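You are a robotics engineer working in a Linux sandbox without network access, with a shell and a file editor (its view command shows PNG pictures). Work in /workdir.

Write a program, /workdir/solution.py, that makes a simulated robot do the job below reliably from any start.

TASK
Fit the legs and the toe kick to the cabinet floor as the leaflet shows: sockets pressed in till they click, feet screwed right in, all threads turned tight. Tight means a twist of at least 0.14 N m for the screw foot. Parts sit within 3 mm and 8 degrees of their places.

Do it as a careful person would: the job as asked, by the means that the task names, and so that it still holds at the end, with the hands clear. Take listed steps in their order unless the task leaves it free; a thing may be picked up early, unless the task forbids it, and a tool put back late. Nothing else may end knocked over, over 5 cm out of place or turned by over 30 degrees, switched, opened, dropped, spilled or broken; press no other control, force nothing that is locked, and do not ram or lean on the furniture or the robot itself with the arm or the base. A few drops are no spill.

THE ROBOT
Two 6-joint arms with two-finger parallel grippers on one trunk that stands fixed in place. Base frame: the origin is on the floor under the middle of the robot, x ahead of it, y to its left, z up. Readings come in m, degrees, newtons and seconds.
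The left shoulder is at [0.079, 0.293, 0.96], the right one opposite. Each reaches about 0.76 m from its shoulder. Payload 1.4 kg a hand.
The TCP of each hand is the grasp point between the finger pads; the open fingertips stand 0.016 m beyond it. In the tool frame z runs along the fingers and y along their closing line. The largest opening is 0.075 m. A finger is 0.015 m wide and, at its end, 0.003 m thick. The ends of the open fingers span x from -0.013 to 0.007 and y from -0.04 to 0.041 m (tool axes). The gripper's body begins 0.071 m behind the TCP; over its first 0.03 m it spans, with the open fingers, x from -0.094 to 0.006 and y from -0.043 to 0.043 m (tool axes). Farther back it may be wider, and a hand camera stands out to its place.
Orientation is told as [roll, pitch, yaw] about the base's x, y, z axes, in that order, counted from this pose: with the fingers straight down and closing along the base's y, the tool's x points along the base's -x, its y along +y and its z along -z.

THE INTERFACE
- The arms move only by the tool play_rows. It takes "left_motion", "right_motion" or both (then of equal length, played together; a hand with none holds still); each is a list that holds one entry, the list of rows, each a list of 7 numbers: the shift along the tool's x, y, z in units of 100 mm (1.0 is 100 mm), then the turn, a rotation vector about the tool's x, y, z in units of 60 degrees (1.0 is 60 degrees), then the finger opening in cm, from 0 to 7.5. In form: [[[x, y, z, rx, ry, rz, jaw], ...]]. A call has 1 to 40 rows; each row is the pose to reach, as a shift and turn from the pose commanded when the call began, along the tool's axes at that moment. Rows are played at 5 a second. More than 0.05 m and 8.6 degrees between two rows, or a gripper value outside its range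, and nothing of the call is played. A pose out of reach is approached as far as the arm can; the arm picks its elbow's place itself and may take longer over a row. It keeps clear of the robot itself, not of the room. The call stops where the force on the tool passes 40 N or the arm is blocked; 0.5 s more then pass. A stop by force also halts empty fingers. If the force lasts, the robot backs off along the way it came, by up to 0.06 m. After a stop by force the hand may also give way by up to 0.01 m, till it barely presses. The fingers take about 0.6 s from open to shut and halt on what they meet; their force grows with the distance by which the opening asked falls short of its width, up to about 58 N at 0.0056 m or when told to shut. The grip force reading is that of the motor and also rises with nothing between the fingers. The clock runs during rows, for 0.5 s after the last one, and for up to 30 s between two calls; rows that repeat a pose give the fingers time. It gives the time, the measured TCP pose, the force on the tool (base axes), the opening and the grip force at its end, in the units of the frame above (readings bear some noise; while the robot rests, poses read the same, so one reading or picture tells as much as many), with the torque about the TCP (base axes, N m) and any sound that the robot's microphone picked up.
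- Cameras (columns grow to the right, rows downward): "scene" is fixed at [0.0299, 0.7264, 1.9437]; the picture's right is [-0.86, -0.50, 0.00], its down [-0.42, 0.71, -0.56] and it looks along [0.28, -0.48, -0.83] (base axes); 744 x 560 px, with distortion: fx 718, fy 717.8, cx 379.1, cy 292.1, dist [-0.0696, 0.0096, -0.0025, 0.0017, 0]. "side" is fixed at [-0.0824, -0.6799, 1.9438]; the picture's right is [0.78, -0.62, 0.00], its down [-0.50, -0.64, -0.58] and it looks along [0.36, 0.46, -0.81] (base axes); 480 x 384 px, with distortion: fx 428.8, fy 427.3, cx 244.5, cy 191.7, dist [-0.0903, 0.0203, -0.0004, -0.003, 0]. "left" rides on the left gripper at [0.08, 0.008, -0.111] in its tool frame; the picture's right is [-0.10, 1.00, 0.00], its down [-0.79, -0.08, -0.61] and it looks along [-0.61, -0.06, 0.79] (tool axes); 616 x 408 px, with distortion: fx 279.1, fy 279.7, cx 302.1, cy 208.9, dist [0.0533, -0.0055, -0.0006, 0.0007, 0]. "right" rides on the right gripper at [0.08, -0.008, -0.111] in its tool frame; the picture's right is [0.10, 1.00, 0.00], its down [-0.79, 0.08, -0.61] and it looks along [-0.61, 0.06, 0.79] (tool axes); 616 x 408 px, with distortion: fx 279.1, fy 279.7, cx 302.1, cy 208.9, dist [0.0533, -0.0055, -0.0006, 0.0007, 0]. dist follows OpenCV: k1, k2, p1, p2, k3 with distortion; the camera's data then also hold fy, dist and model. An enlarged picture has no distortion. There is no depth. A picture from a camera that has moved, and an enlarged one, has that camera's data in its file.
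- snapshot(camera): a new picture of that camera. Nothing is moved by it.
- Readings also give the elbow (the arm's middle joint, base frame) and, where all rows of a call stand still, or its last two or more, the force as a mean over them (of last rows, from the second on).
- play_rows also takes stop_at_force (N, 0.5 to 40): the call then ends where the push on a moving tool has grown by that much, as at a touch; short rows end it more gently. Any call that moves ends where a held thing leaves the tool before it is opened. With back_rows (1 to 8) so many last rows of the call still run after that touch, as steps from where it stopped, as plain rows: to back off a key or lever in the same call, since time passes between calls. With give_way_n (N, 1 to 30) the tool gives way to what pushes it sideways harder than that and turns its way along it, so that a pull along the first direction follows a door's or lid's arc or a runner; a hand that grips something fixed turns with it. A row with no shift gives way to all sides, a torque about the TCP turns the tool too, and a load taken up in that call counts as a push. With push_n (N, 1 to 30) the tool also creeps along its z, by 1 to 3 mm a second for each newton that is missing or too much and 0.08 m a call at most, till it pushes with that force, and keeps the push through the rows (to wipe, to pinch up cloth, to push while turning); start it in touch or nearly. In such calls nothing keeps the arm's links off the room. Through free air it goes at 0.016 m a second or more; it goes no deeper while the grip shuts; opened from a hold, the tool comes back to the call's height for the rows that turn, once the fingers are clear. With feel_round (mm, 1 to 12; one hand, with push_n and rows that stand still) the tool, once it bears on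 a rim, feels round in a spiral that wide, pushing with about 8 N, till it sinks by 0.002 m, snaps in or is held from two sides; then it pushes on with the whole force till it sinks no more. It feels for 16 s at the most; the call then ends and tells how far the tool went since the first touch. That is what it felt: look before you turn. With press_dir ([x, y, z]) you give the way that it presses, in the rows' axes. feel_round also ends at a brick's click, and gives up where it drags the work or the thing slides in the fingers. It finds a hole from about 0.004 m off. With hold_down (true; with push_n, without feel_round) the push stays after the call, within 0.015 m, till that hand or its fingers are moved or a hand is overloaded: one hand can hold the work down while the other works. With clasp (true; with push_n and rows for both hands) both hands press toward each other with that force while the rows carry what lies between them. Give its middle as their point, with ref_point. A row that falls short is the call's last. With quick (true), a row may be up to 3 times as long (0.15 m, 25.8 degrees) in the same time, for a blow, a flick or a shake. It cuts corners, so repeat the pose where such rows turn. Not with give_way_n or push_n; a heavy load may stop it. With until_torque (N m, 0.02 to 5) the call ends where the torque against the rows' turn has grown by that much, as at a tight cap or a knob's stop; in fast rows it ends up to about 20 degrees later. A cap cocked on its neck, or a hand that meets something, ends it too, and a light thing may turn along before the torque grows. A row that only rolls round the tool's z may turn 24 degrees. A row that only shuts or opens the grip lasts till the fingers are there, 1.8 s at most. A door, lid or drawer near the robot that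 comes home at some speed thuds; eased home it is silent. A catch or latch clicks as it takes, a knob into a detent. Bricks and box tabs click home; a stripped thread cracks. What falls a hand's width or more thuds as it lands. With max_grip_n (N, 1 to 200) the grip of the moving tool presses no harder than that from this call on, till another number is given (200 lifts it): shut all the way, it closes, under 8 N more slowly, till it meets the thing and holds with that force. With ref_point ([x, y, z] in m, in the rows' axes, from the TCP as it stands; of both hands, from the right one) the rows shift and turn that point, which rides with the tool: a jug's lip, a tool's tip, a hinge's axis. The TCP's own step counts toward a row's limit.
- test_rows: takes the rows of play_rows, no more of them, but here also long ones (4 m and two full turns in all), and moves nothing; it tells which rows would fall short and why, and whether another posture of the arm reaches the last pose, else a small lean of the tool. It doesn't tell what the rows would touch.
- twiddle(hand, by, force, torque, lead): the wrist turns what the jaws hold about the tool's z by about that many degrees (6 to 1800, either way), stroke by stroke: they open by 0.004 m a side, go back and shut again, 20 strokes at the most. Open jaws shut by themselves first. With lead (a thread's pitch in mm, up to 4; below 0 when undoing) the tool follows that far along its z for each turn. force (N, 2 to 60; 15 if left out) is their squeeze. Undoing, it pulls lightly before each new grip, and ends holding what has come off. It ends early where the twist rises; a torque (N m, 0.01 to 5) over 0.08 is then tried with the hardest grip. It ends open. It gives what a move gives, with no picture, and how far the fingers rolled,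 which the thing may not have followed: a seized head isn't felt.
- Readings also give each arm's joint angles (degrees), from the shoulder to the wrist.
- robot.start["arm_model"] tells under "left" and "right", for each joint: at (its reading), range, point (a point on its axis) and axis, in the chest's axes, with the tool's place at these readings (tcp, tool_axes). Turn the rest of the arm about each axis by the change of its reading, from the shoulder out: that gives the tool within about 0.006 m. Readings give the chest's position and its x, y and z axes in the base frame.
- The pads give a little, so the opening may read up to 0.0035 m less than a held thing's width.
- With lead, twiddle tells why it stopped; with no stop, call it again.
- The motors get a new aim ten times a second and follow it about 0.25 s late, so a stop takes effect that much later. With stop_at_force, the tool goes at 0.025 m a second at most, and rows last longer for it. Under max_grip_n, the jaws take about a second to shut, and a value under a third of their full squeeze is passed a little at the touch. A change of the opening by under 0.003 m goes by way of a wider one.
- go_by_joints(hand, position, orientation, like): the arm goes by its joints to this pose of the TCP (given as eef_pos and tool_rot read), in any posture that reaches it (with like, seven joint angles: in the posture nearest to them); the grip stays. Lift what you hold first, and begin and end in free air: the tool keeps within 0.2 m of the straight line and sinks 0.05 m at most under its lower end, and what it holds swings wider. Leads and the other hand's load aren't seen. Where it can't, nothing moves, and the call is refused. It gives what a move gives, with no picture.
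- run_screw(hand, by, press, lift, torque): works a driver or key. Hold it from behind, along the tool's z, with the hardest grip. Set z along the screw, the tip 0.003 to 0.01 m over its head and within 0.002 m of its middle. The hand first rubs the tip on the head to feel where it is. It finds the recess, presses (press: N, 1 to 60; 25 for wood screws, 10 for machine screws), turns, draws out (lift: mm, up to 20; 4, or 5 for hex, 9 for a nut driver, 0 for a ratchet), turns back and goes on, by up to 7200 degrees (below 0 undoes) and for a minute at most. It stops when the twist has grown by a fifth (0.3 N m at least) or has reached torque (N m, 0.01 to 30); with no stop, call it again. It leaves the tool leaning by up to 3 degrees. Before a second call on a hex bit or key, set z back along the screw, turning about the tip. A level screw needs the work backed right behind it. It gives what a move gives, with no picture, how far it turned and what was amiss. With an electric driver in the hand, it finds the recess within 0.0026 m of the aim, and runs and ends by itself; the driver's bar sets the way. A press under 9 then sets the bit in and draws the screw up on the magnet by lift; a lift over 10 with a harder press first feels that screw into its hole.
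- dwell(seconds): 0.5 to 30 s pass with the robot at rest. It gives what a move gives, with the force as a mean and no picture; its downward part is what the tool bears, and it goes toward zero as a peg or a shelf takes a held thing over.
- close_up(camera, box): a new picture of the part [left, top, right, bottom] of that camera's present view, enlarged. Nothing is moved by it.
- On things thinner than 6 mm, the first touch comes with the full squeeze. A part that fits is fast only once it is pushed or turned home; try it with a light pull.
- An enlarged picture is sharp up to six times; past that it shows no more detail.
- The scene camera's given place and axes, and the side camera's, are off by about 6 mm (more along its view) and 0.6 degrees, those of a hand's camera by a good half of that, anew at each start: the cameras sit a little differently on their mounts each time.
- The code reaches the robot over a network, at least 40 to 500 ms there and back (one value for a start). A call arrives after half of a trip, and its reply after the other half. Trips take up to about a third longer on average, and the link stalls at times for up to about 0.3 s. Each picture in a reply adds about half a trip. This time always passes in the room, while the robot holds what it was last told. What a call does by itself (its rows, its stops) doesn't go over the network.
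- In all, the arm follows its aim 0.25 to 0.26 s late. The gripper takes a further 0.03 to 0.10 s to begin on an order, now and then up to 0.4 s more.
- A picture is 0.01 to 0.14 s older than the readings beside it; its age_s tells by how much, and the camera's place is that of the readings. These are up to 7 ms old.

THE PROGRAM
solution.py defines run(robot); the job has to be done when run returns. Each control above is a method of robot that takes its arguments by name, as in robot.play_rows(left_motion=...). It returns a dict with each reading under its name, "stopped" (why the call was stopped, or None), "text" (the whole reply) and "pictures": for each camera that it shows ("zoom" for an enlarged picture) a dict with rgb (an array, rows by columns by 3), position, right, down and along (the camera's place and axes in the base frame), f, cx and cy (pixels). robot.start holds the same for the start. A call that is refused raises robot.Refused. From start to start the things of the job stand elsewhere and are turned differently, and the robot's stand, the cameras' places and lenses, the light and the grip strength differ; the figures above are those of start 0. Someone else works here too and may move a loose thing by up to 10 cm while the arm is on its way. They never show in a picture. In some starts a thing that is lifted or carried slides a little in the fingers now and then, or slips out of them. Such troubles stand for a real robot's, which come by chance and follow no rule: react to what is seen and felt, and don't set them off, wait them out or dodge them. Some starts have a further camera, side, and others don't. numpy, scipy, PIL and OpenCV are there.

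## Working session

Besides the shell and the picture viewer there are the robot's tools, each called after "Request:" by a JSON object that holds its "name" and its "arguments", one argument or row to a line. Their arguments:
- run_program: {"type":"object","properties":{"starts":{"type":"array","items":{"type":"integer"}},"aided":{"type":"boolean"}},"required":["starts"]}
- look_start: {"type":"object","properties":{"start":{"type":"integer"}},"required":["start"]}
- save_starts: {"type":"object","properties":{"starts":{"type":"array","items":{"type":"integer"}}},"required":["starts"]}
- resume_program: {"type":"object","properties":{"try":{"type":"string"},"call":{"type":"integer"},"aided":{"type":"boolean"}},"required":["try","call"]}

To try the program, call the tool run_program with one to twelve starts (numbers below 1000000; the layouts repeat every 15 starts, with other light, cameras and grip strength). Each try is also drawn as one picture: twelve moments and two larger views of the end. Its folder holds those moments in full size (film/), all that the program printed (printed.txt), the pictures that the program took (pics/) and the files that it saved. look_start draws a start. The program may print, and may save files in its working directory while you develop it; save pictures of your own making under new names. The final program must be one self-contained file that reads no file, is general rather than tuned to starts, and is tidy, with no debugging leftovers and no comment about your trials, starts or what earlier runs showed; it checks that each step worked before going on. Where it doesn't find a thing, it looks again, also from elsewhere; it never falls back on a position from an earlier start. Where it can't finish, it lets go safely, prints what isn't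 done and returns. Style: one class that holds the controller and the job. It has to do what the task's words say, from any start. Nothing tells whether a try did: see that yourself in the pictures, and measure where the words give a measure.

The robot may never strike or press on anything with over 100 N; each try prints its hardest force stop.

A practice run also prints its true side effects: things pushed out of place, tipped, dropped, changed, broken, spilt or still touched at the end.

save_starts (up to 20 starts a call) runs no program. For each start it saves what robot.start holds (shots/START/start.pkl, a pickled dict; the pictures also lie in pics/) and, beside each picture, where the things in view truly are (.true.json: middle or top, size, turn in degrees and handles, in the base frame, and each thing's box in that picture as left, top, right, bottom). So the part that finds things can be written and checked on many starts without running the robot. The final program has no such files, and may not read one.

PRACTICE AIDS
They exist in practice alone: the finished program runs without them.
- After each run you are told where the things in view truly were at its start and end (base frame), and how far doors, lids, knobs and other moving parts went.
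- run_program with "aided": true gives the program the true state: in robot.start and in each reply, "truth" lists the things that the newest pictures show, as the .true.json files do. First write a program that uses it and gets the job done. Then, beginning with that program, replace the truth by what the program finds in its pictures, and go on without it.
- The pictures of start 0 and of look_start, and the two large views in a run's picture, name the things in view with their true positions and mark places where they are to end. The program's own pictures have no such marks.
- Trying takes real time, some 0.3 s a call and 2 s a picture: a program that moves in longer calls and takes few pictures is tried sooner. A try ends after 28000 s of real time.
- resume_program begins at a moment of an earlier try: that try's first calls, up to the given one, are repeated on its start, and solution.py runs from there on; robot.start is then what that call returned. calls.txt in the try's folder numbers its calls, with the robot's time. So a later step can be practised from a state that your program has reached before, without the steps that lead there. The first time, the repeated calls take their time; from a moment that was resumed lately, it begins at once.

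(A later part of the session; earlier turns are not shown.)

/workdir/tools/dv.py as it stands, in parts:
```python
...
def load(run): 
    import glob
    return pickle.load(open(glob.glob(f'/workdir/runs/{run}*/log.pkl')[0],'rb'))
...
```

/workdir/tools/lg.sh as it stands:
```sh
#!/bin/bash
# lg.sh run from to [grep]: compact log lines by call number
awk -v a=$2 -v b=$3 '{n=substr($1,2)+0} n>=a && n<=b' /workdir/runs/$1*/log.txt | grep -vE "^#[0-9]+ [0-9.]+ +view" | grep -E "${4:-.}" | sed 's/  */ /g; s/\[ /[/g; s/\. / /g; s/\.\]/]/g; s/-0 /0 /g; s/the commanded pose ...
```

```bash
cd /workdir && export OMP_NUM_THREADS=1 OPENBLAS_NUM_THREADS=1 && W=200 tools/lg.sh 018_start33 368 378; W=200 tools/lg.sh 018_start33 498 527 "fit|RESULT"; W=200 tools/lg.sh 018_start33 809 838; W=200 tools/lg.sh 018_start33 994 1030 "fit"
```

```text
#368 599.5 r move<fetch 5 load [-45 -466.3 44.1] off [-1.7 0.2 -6.1 0.2 0.3 -0.4] F [0.3 0 -0.4] T [-0.01 -0.03 0.03] gap 40.5 56.4
#369 599.5 fit73 regard_load<fetch CLIP v[94] moved [-0.3 -0.1 -0.6 -0.6 -0.1 -0.3] at [-45.4 -466.3 43.2 -0.9 -0.5 -74.6] score 0.85 n 141
#370 603.4 r travel<take_aim 15 load [-73.9 -121.1 141.4] off [1 -1.1 0.8 0 -0.3 -0.3] F [-0.6 -0.8 0 ] T [-0.02 0.02 -0.01] gap 40.5 55.4
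#371 603.4 fit74 regard_load<take_aim CLIP v[95] moved [-0.1 -0.1 0 0.1 0.1 -0.2] at [-74.4 -121.1 140.9 0.1 -0.1 -0.6] score 0.86 n 141
#371 603.4 fit75 take_aim<deliver TUBE v[95] moved [1.3 -0.2 0 -0.1 0.4 0 ] at [-76.5 -121.5 24.5 -0.4 0.3 -90.2] score 0.93 n 57
#372 605.3 r tap<feel_in 4 load [-76.7 -122.4 119.5] off [-0.9 -1 0 0 0.1 0 ] F [0.6 -0.2 1 ] T [-0.04 0.04 -0.03] gap 40.5 55.8
#373 606.5 r tap<feel_in 3 load [-75.6 -121 106.7] off [-0.7 1.5 1.4 0.3 0.1 0.2] F [0.1 0.3 1.6] T [-0.01 0.06 -0.03] gap 40.5 55.6
#373 606.5 tap tap [0.2 0.4 -8.8]
#374 609.1 r push_home<feel_in 10 load [-75.9 -121.3 47.5] off [0.5 0.7 4.8 0.2 -0.1 0.3] F [-0.1 -0.8 4.9] T [0.07 -0.19 -0.03] gap 40.5 56.3
#375 610.2 r bear<push_home 2 load [-75.7 -121.3 47.1] off [0.3 1.6 9.5 0.3 0 0.3] F [-0.3 -0.8 6.5] T [0.07 -0.17 0.02] gap 40.5 55.7
#375 610.2 RESULT push_home True
#375 610.2 RESULT feel_in True
#376 611.3 r leave_on_leg<deliver 1 load [-75.5 -121 47.7] off [0 -0.1 0.6 -0.1 0 0.1] F [3.7 -0.4 -0.3] T [0.05 0.11 0.08] gap 40.5 56.0
#377 611.3 fit76 regard_load<leave_on_leg CLIP v[96] moved [-0.2 0.1 0.2 0.1 0.4 0 ] at [-75.8 -120.5 47.5 -0.1 0.1 0.4] score 0.37 n 142
#377 611.3 fit77 regard_load<leave_on_leg CLIP v[96] moved [-0.7 0.1 0.6 0.7 2.9 -0.1] at [-76.2 -120.5 47.8 0.5 2.6 0.4] score 0.35 n 140
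#377 611.3 TROUBLE in next_step RuntimeError("the clip isn't seen in the hand") ['next_step:2104', 'next_step:2011', 'advance:1627', 'deliver:1652', 'leave_on_leg:1728', 'regard_load:1560']
#378 614.0 r move<let_go 9 load [-74.7 -118.7 134.3] off [1.1 1.9 -6.2 -0.3 0.6 0.1] F [-1.8 -0.9 -2 ] T [0.04 -0.07 -0.01] gap 40.5 55.6
#498 779.9 RESULT push_home True
#498 779.9 RESULT feel_in True
#500 780.8 fit100 regard_load<leave_on_leg CLIP v[138] moved [-0.2 0 0.7 -0.2 -0.1 0.1] at [-76.1 -121 47.8 -0.8 0 0.4] score 0.70 n 161
#500 780.8 fit101 regard_load<leave_on_leg CLIP v[138] moved [-0.3 -0.1 1 -0.2 -0.1 0.2] at [-76.2 -121.1 48.2 -0.8 -0.1 0.4] score 0.70 n 161
#504 785.1 fit102 leave_on_leg<deliver CLIP v[139] moved [0 -0.3 2.1 -0.2 0.3 -0.4] at [-76.1 -121.3 48.1 -0.2 0.3 -0.1] score 0.82 n 105
#507 795.3 fit103 refit<look_closely CLIP v[140] moved [1.8 0.4 0.3 -0.1 0.1 -0.2] at [2 2.8 19.5 -0.2 0.2 -60.2] score 0.85 n 167
#515 804.4 fit104 regard_load<fetch CLIP v[141] moved [0.7 -1.2 -0.3 -0.3 -0.2 0 ] at [0.6 4.1 57.8 -0.2 0.3 -60.3] score 0.82 n 144
#517 808.6 fit105 regard_load<take_aim CLIP v[142] moved [-0.1 0 0.1 0 0.4 0 ] at [-76.5 119.2 143 -0.2 0.2 -0.4] score 0.83 n 144
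#517 808.6 fit106 take_aim<deliver TUBE v[142] moved [0 0.5 0 0.3 0.3 0 ] at [-75.9 120.4 24.5 0 0.5 -90.5] score 0.91 n 80
#521 815.4 RESULT push_home True
#521 815.4 RESULT feel_in True
#523 816.3 fit107 regard_load<leave_on_leg CLIP v[143] moved [0 0 0.2 -0.4 -0.3 0 ] at [-76.5 121.6 47.2 -0.1 0.4 0.1] score 0.71 n 144
#527 820.5 fit108 leave_on_leg<deliver CLIP v[144] moved [0.9 -0.4 1.6 0.1 0.2 0.1] at [-75.6 121.2 47.6 0.1 0.2 0.2] score 0.87 n 130
#809 1326.0 fit163 see_foot<screw FOOT v[172] moved [-0.7 -0.3 -2.9 0.5 0.9 0 ] at [-75.4 119.3 93.1 0.5 0.9 0 ] score 0.84 n 184
#809 1326.0 fit164 see_foot<screw FOOT v[172] moved [-1.3 0.4 -3.7 -0.7 -0.7 0 ] at [-76 120 99.8 -0.7 -0.7 0 ] score 0.50 n 184
#809 1326.0 fit165 see_foot<screw FOOT v[172] moved [-1.6 0.7 -9.1 -0.9 -1.1 0 ] at [-76.2 120.3 101.9 -0.9 -1.1 0 ] score 0.49 n 184
#809 1326.0 STEP the toe kick real 2380 cpu 165
#810 1330.0 l travel<park 15 tcp [-229.2 493.4 247.1] off [2.7 1.4 -2 0 -0.3 -0.7] F [0.7 -0.4 -1.7] T [0.04 -0.02 0.01] gap 75.0 0.1
#812 1330.0 fit166 follow_floor<hang_kick FLOOR v[173, 174] moved [0.2 0.4 0 0 0 0 ] at [0.2 0.4 0 0 0 0 ] score 0.64 n 373
#812 1330.0 fit167 follow_floor<hang_kick FLOOR v[173, 174] moved [-0.4 0.8 0 0 0 0 ] at [0.2 0.3 0 0 0 0 ] score 0.54 n 492
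#812 1330.0 fit168 follow_floor<hang_kick FLOOR v[173, 174] moved [-0.2 0.6 0 0 0 0.1] at [0 -59.8 0 0 0 -0.1] score 0.31 n 492
#812 1330.0 fit169 follow_floor<hang_kick FLOOR v[173, 174] moved [-0.3 0.4 0 0 0 -0.1] at [0.1 106.6 0 0 0 0.1] score 0.27 n 492
#812 1330.0 fit170 follow_floor<hang_kick FLOOR v[173, 174] moved [-0.2 -1.6 0 0 0 -0.5] at [-55.7 -13.5 0 0 0 9.2] score 0.19 n 492
#812 1330.0 fit171 follow_floor<hang_kick FLOOR v[173, 174] moved [0.8 -1.4 0 0 0 0 ] at [0.2 0.3 0 0 0 0 ] score 0.53 n 492
#812 1330.0 fit172 follow_floor<hang_kick FLOOR v[173, 174] moved [0.9 -1.8 0 0 0 -0.1] at [0.1 -54.4 0 0 0 0 ] score 0.32 n 492
#812 1330.0 fit173 follow_floor<hang_kick FLOOR v[173, 174] moved [0 -0.4 0 0 0 0 ] at [-47.9 0.4 0 0 0 -0.1] score 0.35 n 492
#812 1330.0 fit174 follow_floor<hang_kick FLOOR v[173, 174] moved [0.3 -0.1 0 0 0 0 ] at [-47.8 -54.8 0 0 0 0 ] score 0.20 n 492
#816 1330.0 fit175 see_tabs<hang_kick CLIP v[175, 176, 177, 178] moved [0.5 -1 0 0 0 -0.3] at [-75.1 120.3 46 0 0 -0.1] score 0.50 n 255
#816 1330.0 fit176 see_tabs<hang_kick CLIP v[175, 176, 177, 178] moved [1.2 1.2 0 0 0 0.5] at [-74.9 -120.1 46 0 0 0.4] score 0.50 n 230
#817 1337.9 r travel<take_kick 22 tcp [-142.4 -3.6 150.1] off [-2.7 -2 1.4 0.3 0.2 -0.3] F [-0.6 -0.3 0.7] T [-0.01 0.03 0 ] gap 55.0 0.1
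#818 1337.9 fit177 refit<look_closely KICK v[179] moved [0.5 2.5 -0.4 0 0.1 -0.2] at [-131.1 3.7 15.3 -0.2 0.2 -0.1] score 0.78 n 109
#818 1337.9 GRASP right toe kick [-131 4 65] pitch 3 joints [57 30 98 54 1 -27]
#819 1339.2 r move<close_on 2 tcp [-139.8 -0.6 134.3] off [-0.7 -1.6 -0.5 0.3 0.1 0.1] F [0 -0.1 -0.2] T [-0.03 0.04 -0.02] gap 55.0 0.0
#820 1340.9 r move<close_on 5 tcp [-137.6 2.5 105.8] off [1.5 1.5 2.5 -0.1 0.2 0.1] F [-0.5 0.4 0.4] T [0 0.05 -0.02] gap 55.0 0.0
#821 1341.8 r settle<close_on 1 tcp [-138.7 0.4 102.4] off [0.3 -0.6 -1 -0.3 0.3 0 ] F [0.2 0.6 0.8] T [-0.04 0.05 0.04] gap 55.0 0.0
#822 1343.0 r set_gap<close_on 1 tcp [-140.3 -0.8 100.2] off [-1.3 -1.7 -3.1 -0.4 0.5 0 ] F [-1.9 -1.2 0.2] T [0.17 0.03 -0.02] gap 15.8 55.4
#823 1344.9 r move<take_kick 6 load [-128.8 1.3 46.8] off [-0.9 -1 -6.9 -0.9 0.8 0 ] F [-0.9 0.4 -4 ] T [0.02 0.03 0 ] gap 15.8 55.9
#824 1346.3 r move<hang_kick 4 load [-124.9 -1.7 53.6] off [0.1 -0.3 -2.5 -0.8 -0.6 -0.1] F [-0.3 -1.1 -3.9] T [-0.08 0 -0.03] gap 15.8 56.5
#825 1347.2 r settle<hang_kick 1 load [-125.3 -1.1 53.1] off [0.8 -0.4 -2.9 -0.4 0.1 0.3] F [-0.9 -1.2 -5.3] T [-0.04 -0.02 -0.07] gap 15.8 56.1
#826 1348.1 r settle<hang_kick 1 load [-125.4 -0.2 54.3] off [0.9 -0.1 -1.7 0 0.2 0 ] F [0.5 0.2 -4.4] T [-0.03 -0.03 0.01] gap 15.8 56.3
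#827 1348.9 r settle<hang_kick 1 load [-125.6 0.2 56 ] off [0.3 0 0 0.1 0 0 ] F [2.2 2.7 -3.7] T [-0.05 0.06 -0.02] gap 15.8 56.1
#828 1348.9 fit178 regard_load<regard_kick KICK v[180] moved [-0.3 2.9 1.6 1.8 0 -0.3] at [-126 3.4 57.5 1.9 0 -0.3] score 0.48 n 74
#828 1348.9 fit179 regard_load<regard_kick KICK v[180] moved [-0.5 -8.2 0.9 -3.6 0 0.3] at [-126.2 -7.7 56.7 -3.5 0 0.3] score 0.51 n 79
#830 1348.9 fit180 regard_kick<hang_kick KICK v[181, 182] moved [-1.4 -1.2 1.5 0.9 1 1.4] at [-127.6 -8.9 58.2 -2.6 1 1.7] score 0.37 n 513
#831 1351.2 r move<hang_kick 4 load [-128.9 -2.5 56.4] off [-2.9 -1.1 0.4 -0.9 0 0.2] F [1.1 1.3 -4.1] T [-0.08 0.04 -0.01] gap 15.8 56.1
#832 1352.1 r settle<hang_kick 1 load [-126.3 -1.9 56.5] off [0 -1.7 0.5 -0.1 0.2 0 ] F [1.5 2.5 -3.1] T [-0.12 0.02 -0.04] gap 15.8 55.8
#833 1353.0 r settle<hang_kick 1 load [-126.5 -1.4 56.6] off [-0.2 -1.1 0.6 -0.2 0.2 0 ] F [0.5 0.6 -3.9] T [-0.11 0.02 0.02] gap 15.8 56.3
#834 1353.8 r settle<hang_kick 1 load [-125.6 0.1 55.5] off [0.2 -0.2 -0.5 0.2 -0.1 0 ] F [-0.8 -2.5 -4.5] T [-0.04 0.01 0.01] gap 15.8 56.1
#835 1355.7 r slide_kick<hang_kick 6 load [-111.9 2.9 58.7] off [0 1.7 2.6 0.8 -0.7 0.1] F [-0.9 -0.6 -3.2] T [-0.04 0.04 0.01] gap 15.8 55.9
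#836 1357.2 r slide_kick<hang_kick 4 load [-108.5 2.9 58.8] off [-7.9 -0.6 0.9 0.3 1.7 -0.4] F [-2.2 -1 -3.4] T [-0.03 0.1 -0.12] gap 15.8 56.1
#837 1359.4 r slide_kick<hang_kick 8 load [-109.7 0.3 52.7] off [-8.5 -2.3 13 0.2 1.2 -0.7] F [-2.2 1.4 1.8] T [-0.43 0.09 -0.12] gap 15.8 56.3
#838 1361.1 r slide_kick<hang_kick 5 load [-111.5 0.7 56.1] off [0.6 0 0 0.4 -0.5 -0.1] F [-0.7 -0.7 -4.4] T [-0.07 -0.01 -0.02] gap 15.8 56.0
#838 1361.1 RESULT slide_kick False
#994 1546.8 fit206 refit<look_closely KICK v[220] moved [0 1.1 -3 0 0.2 0.1] at [-134.7 0.8 15 0 0.2 0 ] score 0.72 n 144
#997 1552.4 fit207 follow_floor<hang_kick FLOOR v[221, 222] moved [0.4 0.3 0 0 0 0 ] at [0.4 0.3 0 0 0 0 ] score 0.66 n 370
#997 1552.4 fit208 follow_floor<hang_kick FLOOR v[221, 222] moved [-0.4 1.2 0 0 0 0 ] at [0.4 0.3 0 0 0 0 ] score 0.54 n 492
#997 1552.4 fit209 follow_floor<hang_kick FLOOR v[221, 222] moved [-0.2 1.1 0 0 0 0 ] at [0.3 -59.6 0 0 0 0 ] score 0.31 n 492
#997 1552.4 fit210 follow_floor<hang_kick FLOOR v[221, 222] moved [1 2.3 0 0 0 -0.5] at [0.1 107.3 0 0 0 0.2] score 0.25 n 492
#997 1552.4 fit211 follow_floor<hang_kick FLOOR v[221, 222] moved [-0.6 2.1 0 0 0 0.1] at [-57.9 -9.9 0 0 0 11 ] score 0.22 n 445
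#997 1552.4 fit212 follow_floor<hang_kick FLOOR v[221, 222] moved [0.9 -1.5 0 0 0 0 ] at [0.4 0.3 0 0 0 0 ] score 0.53 n 492
#997 1552.4 fit213 follow_floor<hang_kick FLOOR v[221, 222] moved [0.1 0 0 0 0 0.1] at [-47.8 0.3 0 0 0 0 ] score 0.35 n 492
#997 1552.4 fit214 follow_floor<hang_kick FLOOR v[221, 222] moved [0.1 2 0 0 0 0.1] at [-47.7 -47.2 0 0 0 0 ] score 0.20 n 492
#997 1552.4 fit215 follow_floor<hang_kick FLOOR v[221, 222] moved [-1.8 0.6 0 0 0 1.1] at [-52.2 105.9 0 0 0 -0.2] score 0.21 n 488
#1001 1552.4 fit216 see_tabs<hang_kick CLIP v[223, 224, 225, 226] moved [1.8 -0.8 -0.1 0 0 -2.3] at [-73.8 120.4 45.9 0 0 -2.1] score 0.38 n 258
#1001 1552.4 fit217 see_tabs<hang_kick CLIP v[223, 224, 225, 226] moved [1.7 0.4 0 0 0 3.6] at [-74.4 -120.9 46 0 0 3.6] score 0.47 n 243
#1003 1560.2 fit218 refit<look_closely KICK v[227] moved [-0.2 0.7 0.7 0.1 0 -0.3] at [-134.9 1.5 15.7 0.2 0.2 -0.2] score 0.72 n 117
#1012 1569.9 fit219 regard_load<regard_kick KICK v[228] moved [-0.1 -4.2 0 -2.4 0 0.1] at [-125.4 -3.9 56.6 -2.3 0.1 0.1] score 0.47 n 74
#1012 1569.9 fit220 regard_load<regard_kick KICK v[228] moved [3.4 6.1 4.4 4 -1.8 -0.5] at [-121.9 6.4 61 4.1 -1.7 -0.6] score 0.63 n 67
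#1014 1569.9 fit221 regard_kick<hang_kick KICK v[229, 230] moved [-2.9 -1 -1.5 -1.6 2.4 -0.5] at [-124.8 5.4 59.5 2.5 0.6 -1.1] score 0.44 n 501
#1027 1590.6 fit222 follow_floor<hang_kick FLOOR v[231, 232] moved [0.4 0.3 0 0 0 0 ] at [0.4 0.3 0 0 0 0 ] score 0.63 n 378
#1027 1590.6 fit223 follow_floor<hang_kick FLOOR v[231, 232] moved [-0.5 1.5 0 0 0 0 ] at [0.4 0.3 0 0 0 0 ] score 0.52 n 492
#1027 1590.6 fit224 follow_floor<hang_kick FLOOR v[231, 232] moved [-0.4 -1.8 0 0 0 0 ] at [0.3 -59.4 0 0 0 0 ] score 0.30 n 492
#1027 1590.6 fit225 follow_floor<hang_kick FLOOR v[231, 232] moved [0.6 -1.6 0 0 0 -0.4] at [-54.8 -13.6 0 0 0 9.4] score 0.19 n 492
#1027 1590.6 fit226 follow_floor<hang_kick FLOOR v[231, 232] moved [0.1 4.7 0 0 0 0.2] at [-3.8 156.3 0 0 0 3.4] score 0.24 n 464
#1027 1590.6 fit227 follow_floor<hang_kick FLOOR v[231, 232] moved [1 -1.5 0 0 0 -0.1] at [0.4 0.3 0 0 0 0 ] score 0.52 n 492
#1027 1590.6 fit228 follow_floor<hang_kick FLOOR v[231, 232] moved [0.8 -1.2 0 0 0 -0.1] at [0.3 -53.5 0 0 0 0 ] score 0.30 n 492
#1027 1590.6 fit229 follow_floor<hang_kick FLOOR v[231, 232] moved [0.1 0 0 0 0 0 ] at [-47.9 0.3 0 0 0 0 ] score 0.36 n 492
#1027 1590.6 fit230 follow_floor<hang_kick FLOOR v[231, 232] moved [0.1 2.4 0 0 0 -0.1] at [-47.8 -35.2 0 0 0 0 ] score 0.21 n 492
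#1029 1590.6 fit231 hang_kick KICK v[233, 234] moved [-4.6 -2.1 0 0 0.6 1.3] at [-116.3 2.9 18 0 0.6 1.3] score 0.48 n 546
```

```bash
cd /workdir && export OMP_NUM_THREADS=1 OPENBLAS_NUM_THREADS=1 && timeout 200 python3 tools/state.py 018_start33:76,178,179,180,175
```

```text
(no output)
```

View /tmp/a.png

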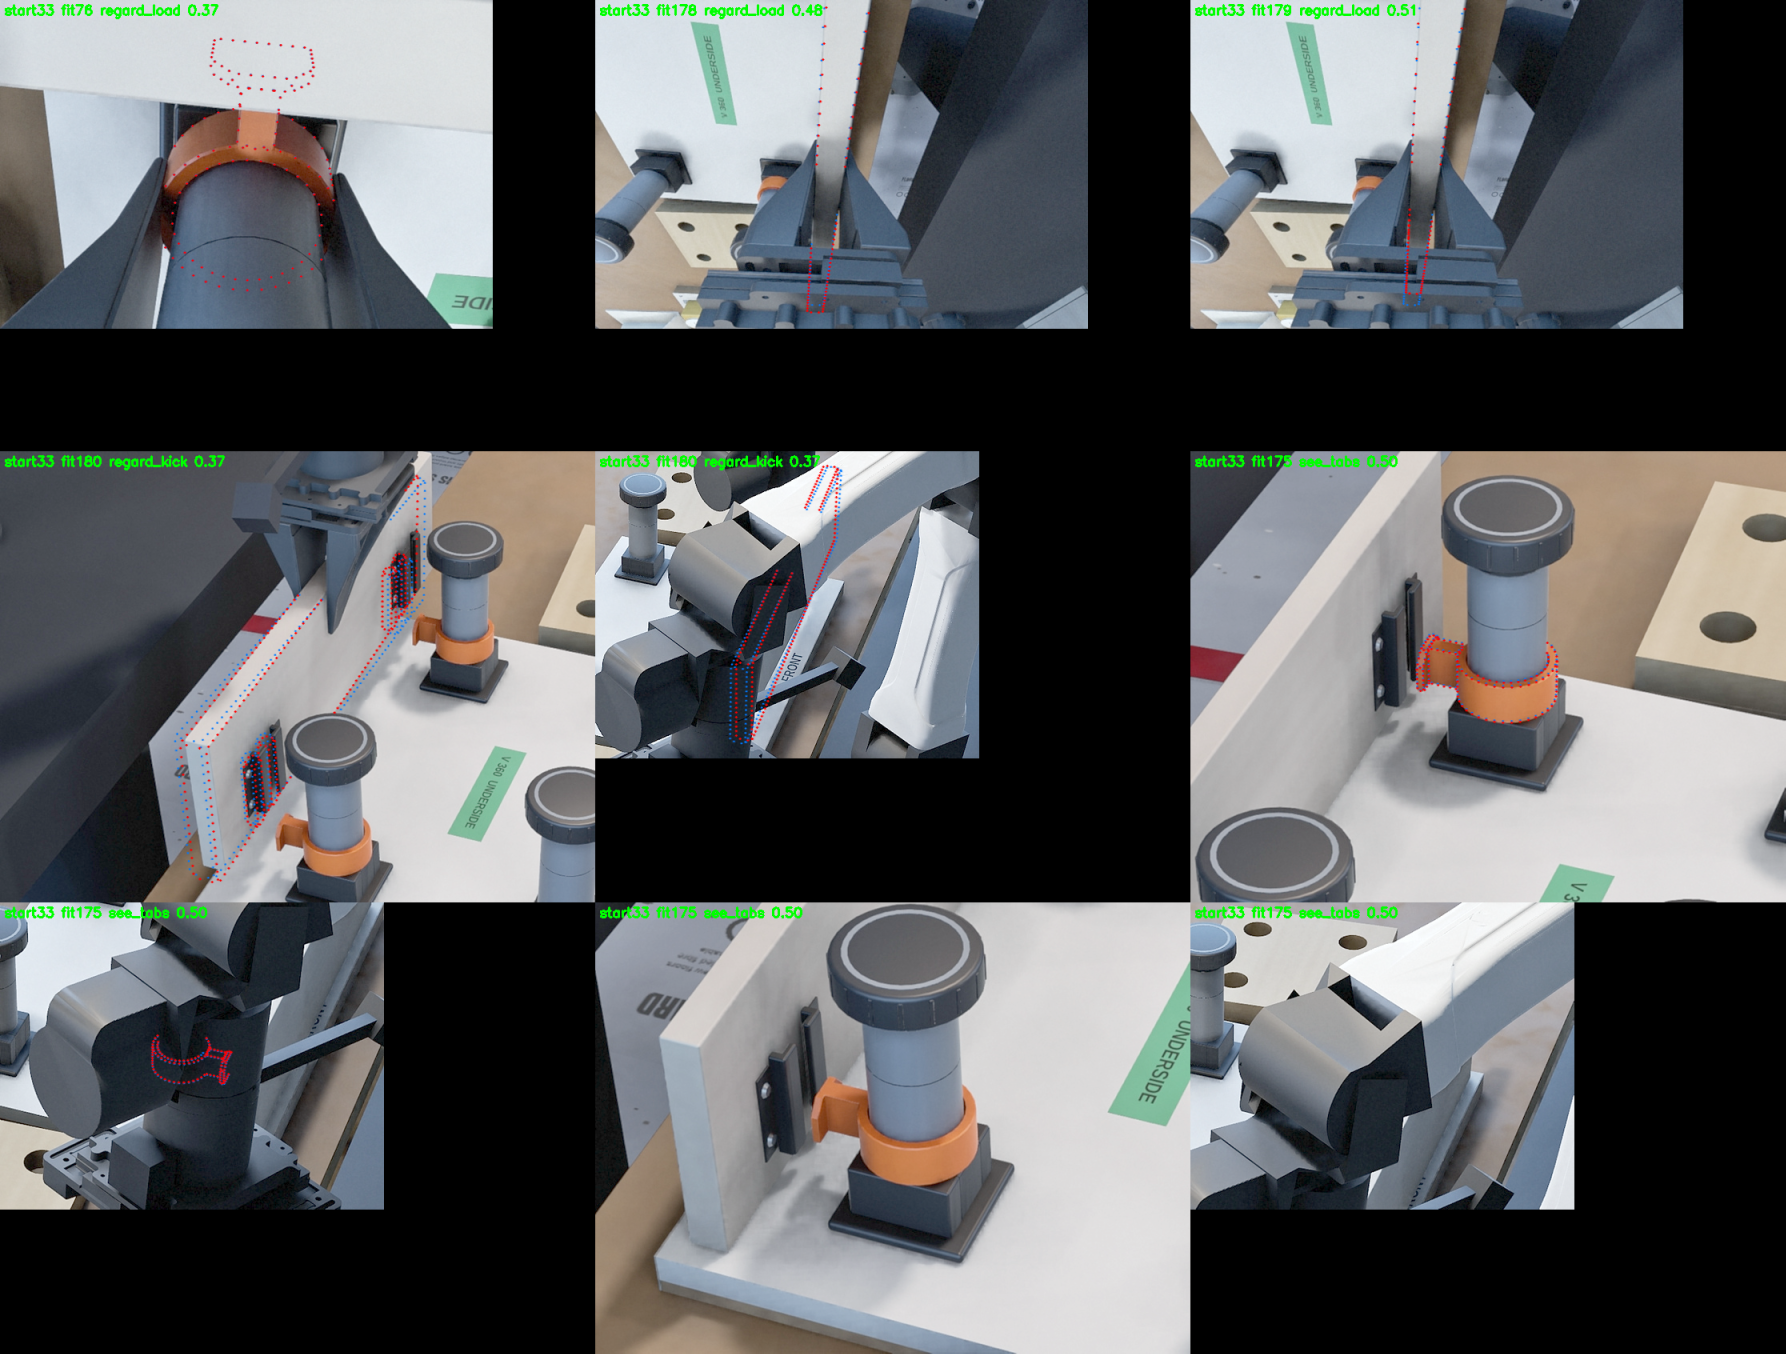

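```bash
cd /workdir && export OMP_NUM_THREADS=1 OPENBLAS_NUM_THREADS=1 && python3 - <<'EOF'
import glob,pickle,numpy as np,re
rows=[]
for fn in glob.glob('shots/*/start.pkl')+glob.glob('runs/01[5-8]*/start.pkl'):
    n=int(re.findall(r'(\d+)/start',fn)[0]); s=pickle.load(open(fn,'rb'))
    rows.append((n%15,n,' '.join('%s %s %dx%d f%d'%(k,np.round(p['position'],2).tolist(),*p['rgb'].shape[1::-1],p['f']) for k,p in s['pictures'].items() if k in('scene','side'))))
for r in sorted(set(rows)): print(*r)
EOF
W=200 tools/lg.sh 018_start35 0 9999 "TROUBLE|!!.*(stop|left the)"; W=200 tools/lg.sh 018_start42 0 9999 "TROUBLE"; W=200 tools/lg.sh 018_start31 0 9999 "TROUBLE"
```

```text
0 0 scene [0.03, 0.73, 1.94] 744x560 f718 side [-0.08, -0.68, 1.94] 480x384 f428
0 30 scene [1.07, -0.4, 1.57] 744x560 f519 side [0.33, -0.74, 1.57] 480x384 f320
1 1 scene [-0.23, 0.92, 2.24] 744x560 f724 side [0.03, 0.5, 1.68] 480x384 f381
1 31 scene [1.01, -0.69, 1.43] 744x560 f516 side [-0.22, 1.33, 1.8] 480x384 f470
2 2 scene [-0.22, 0.82, 2.24] 744x560 f724 side [0.87, 0.22, 1.68] 480x384 f375
2 32 scene [-0.12, 1.03, 2.16] 744x560 f724 side [-0.07, -1.22, 2.15] 480x384 f470
3 3 scene [0.93, -0.41, 1.59] 744x560 f529 side [-0.28, 1.01, 2.12] 480x384 f470
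3 33 scene [0.63, -0.78, 1.44] 744x560 f549 side [-0.08, 1.35, 1.85] 480x384 f470
4 4 scene [0.34, -0.76, 1.6] 744x560 f497 side [-0.07, 0.69, 1.89] 480x384 f470
4 34 scene [0.29, -0.8, 1.53] 744x560 f513 side [0.88, 0.54, 1.57] 480x384 f349
5 5 scene [0.16, 0.49, 1.72] 744x560 f517 side [0.8, 0.88, 2.32] 480x384 f470
5 35 scene [1.08, -0.53, 1.43] 744x560 f583 side [0.13, 1.06, 1.61] 480x384 f470
6 6 scene [0.0, -0.72, 1.98] 744x560 f689 side [0.86, -0.49, 1.62] 480x384 f307
6 36 scene [0.99, -0.53, 1.46] 744x560 f506 side [0.02, -0.87, 1.86] 480x384 f416
7 7 scene [0.14, -1.14, 1.48] 744x560 f487 side [0.61, 0.62, 1.79] 480x384 f470
8 8 scene [-0.03, 1.14, 1.57] 744x560 f724 side [0.98, 0.66, 1.44] 480x384 f351
8 38 scene [1.32, -0.27, 1.8] 744x560 f724 side [0.06, -0.83, 1.8] 480x384 f470
9 9 scene [-0.07, -0.89, 1.91] 744x560 f663 side [1.04, -0.42, 1.64] 480x384 f319
9 39 scene [1.31, 0.62, 1.7] 744x560 f709 side [0.2, 0.75, 1.5] 480x384 f405
10 10 scene [0.76, -0.76, 1.4] 744x560 f541 side [0.04, 0.49, 1.68] 480x384 f353
11 11 scene [0.21, -0.7, 1.61] 744x560 f475 side [0.8, 0.52, 1.61] 480x384 f364
11 41 scene [-0.18, -1.08, 2.16] 744x560 f724 side [0.9, -0.3, 1.7] 480x384 f327
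12 12 scene [0.05, 0.69, 1.94] 744x560 f724 side [0.89, -0.91, 1.94] 480x384 f403
12 42 scene [0.06, 0.72, 1.92] 744x560 f724 side [0.98, -0.57, 1.67] 480x384 f318
13 13 scene [0.68, -0.69, 1.52] 744x560 f521 side [0.3, 0.83, 1.37] 480x384 f373
13 43 scene [0.05, -0.76, 1.96] 744x560 f607 side [1.03, 0.66, 1.82] 480x384 f470
14 14 scene [0.0, 0.78, 1.95] 744x560 f724 side [0.2, -0.64, 1.69] 480x384 f309
#205 290.4 l bear<push_home 2 load [-75.5 -122.4 25.9] off [1.2 0.5 0.1 0 0 0.1] F [2.5 -3.7 1.2] T [-0.06 0.02 -0.06] gap 32.8 57.8 !! stopped in row 2 (left hand): the force on the tool passed its l
#567 878.8 l move<take_kick 6 load [-135.7 -4.6 56.9] off [-0.9 -0.1 -0.3 0.1 0.1 -0.1] F [0.4 -1.1 0.4] T [0 -0.01 -0.01] gap 0.0 44.6 !! stopped in row 6 (left hand): the held thing left the tool;  
#567 878.8 TROUBLE in next_step RuntimeError('the left arm was stopped: stopped in row 6 (left hand): the held thing left the tool; ') ['next_step:2104', 'next_step:2013', 'hang_kick:1929', 'take_kick
#715 1211.5 TROUBLE in next_step RuntimeError("the hand didn't get down to the toe kick") ['next_step:2104', 'next_step:2013', 'hang_kick:1923', 'stand_kick:1908', 'take_kick:1877', 'close_on:2113', '
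#434 810.0 TROUBLE in next_step RuntimeError("the foot isn't where it was seen") ['next_step:2104', 'next_step:2011', 'advance:1626', 'fetch:1518', 'look_closely:1505']
```

```bash
cd /workdir; ls; wc -l src/*; cat build.sh
```

```text
__pycache__
build.sh
dev
lib.py
old
pics
runs
shots
solution.py
src
start0
tools
   232 src/a_geometry.py
   128 src/b_camera.py
   194 src/c_shapes.py
    67 src/d_parts.py
   164 src/e_search.py
   241 src/f_plan.py
   259 src/j_control.py
   144 src/k_survey.py
   174 src/l_handle.py
   246 src/m_job.py
   190 src/n_kick.py
     4 src/z_run.py
  2043 total
#!/bin/bash
# build.sh [dev file]: joins the sources to solution.py
cd /workdir
if [ -n "$1" ]; then cat src/[a-y]_*.py dev/common.py "$1" > solution.py; else cat src/[a-z]_*.py > solution.py; fi
cat src/[a-y]_*.py > lib.py
python3 -m py_compile solution.py
```

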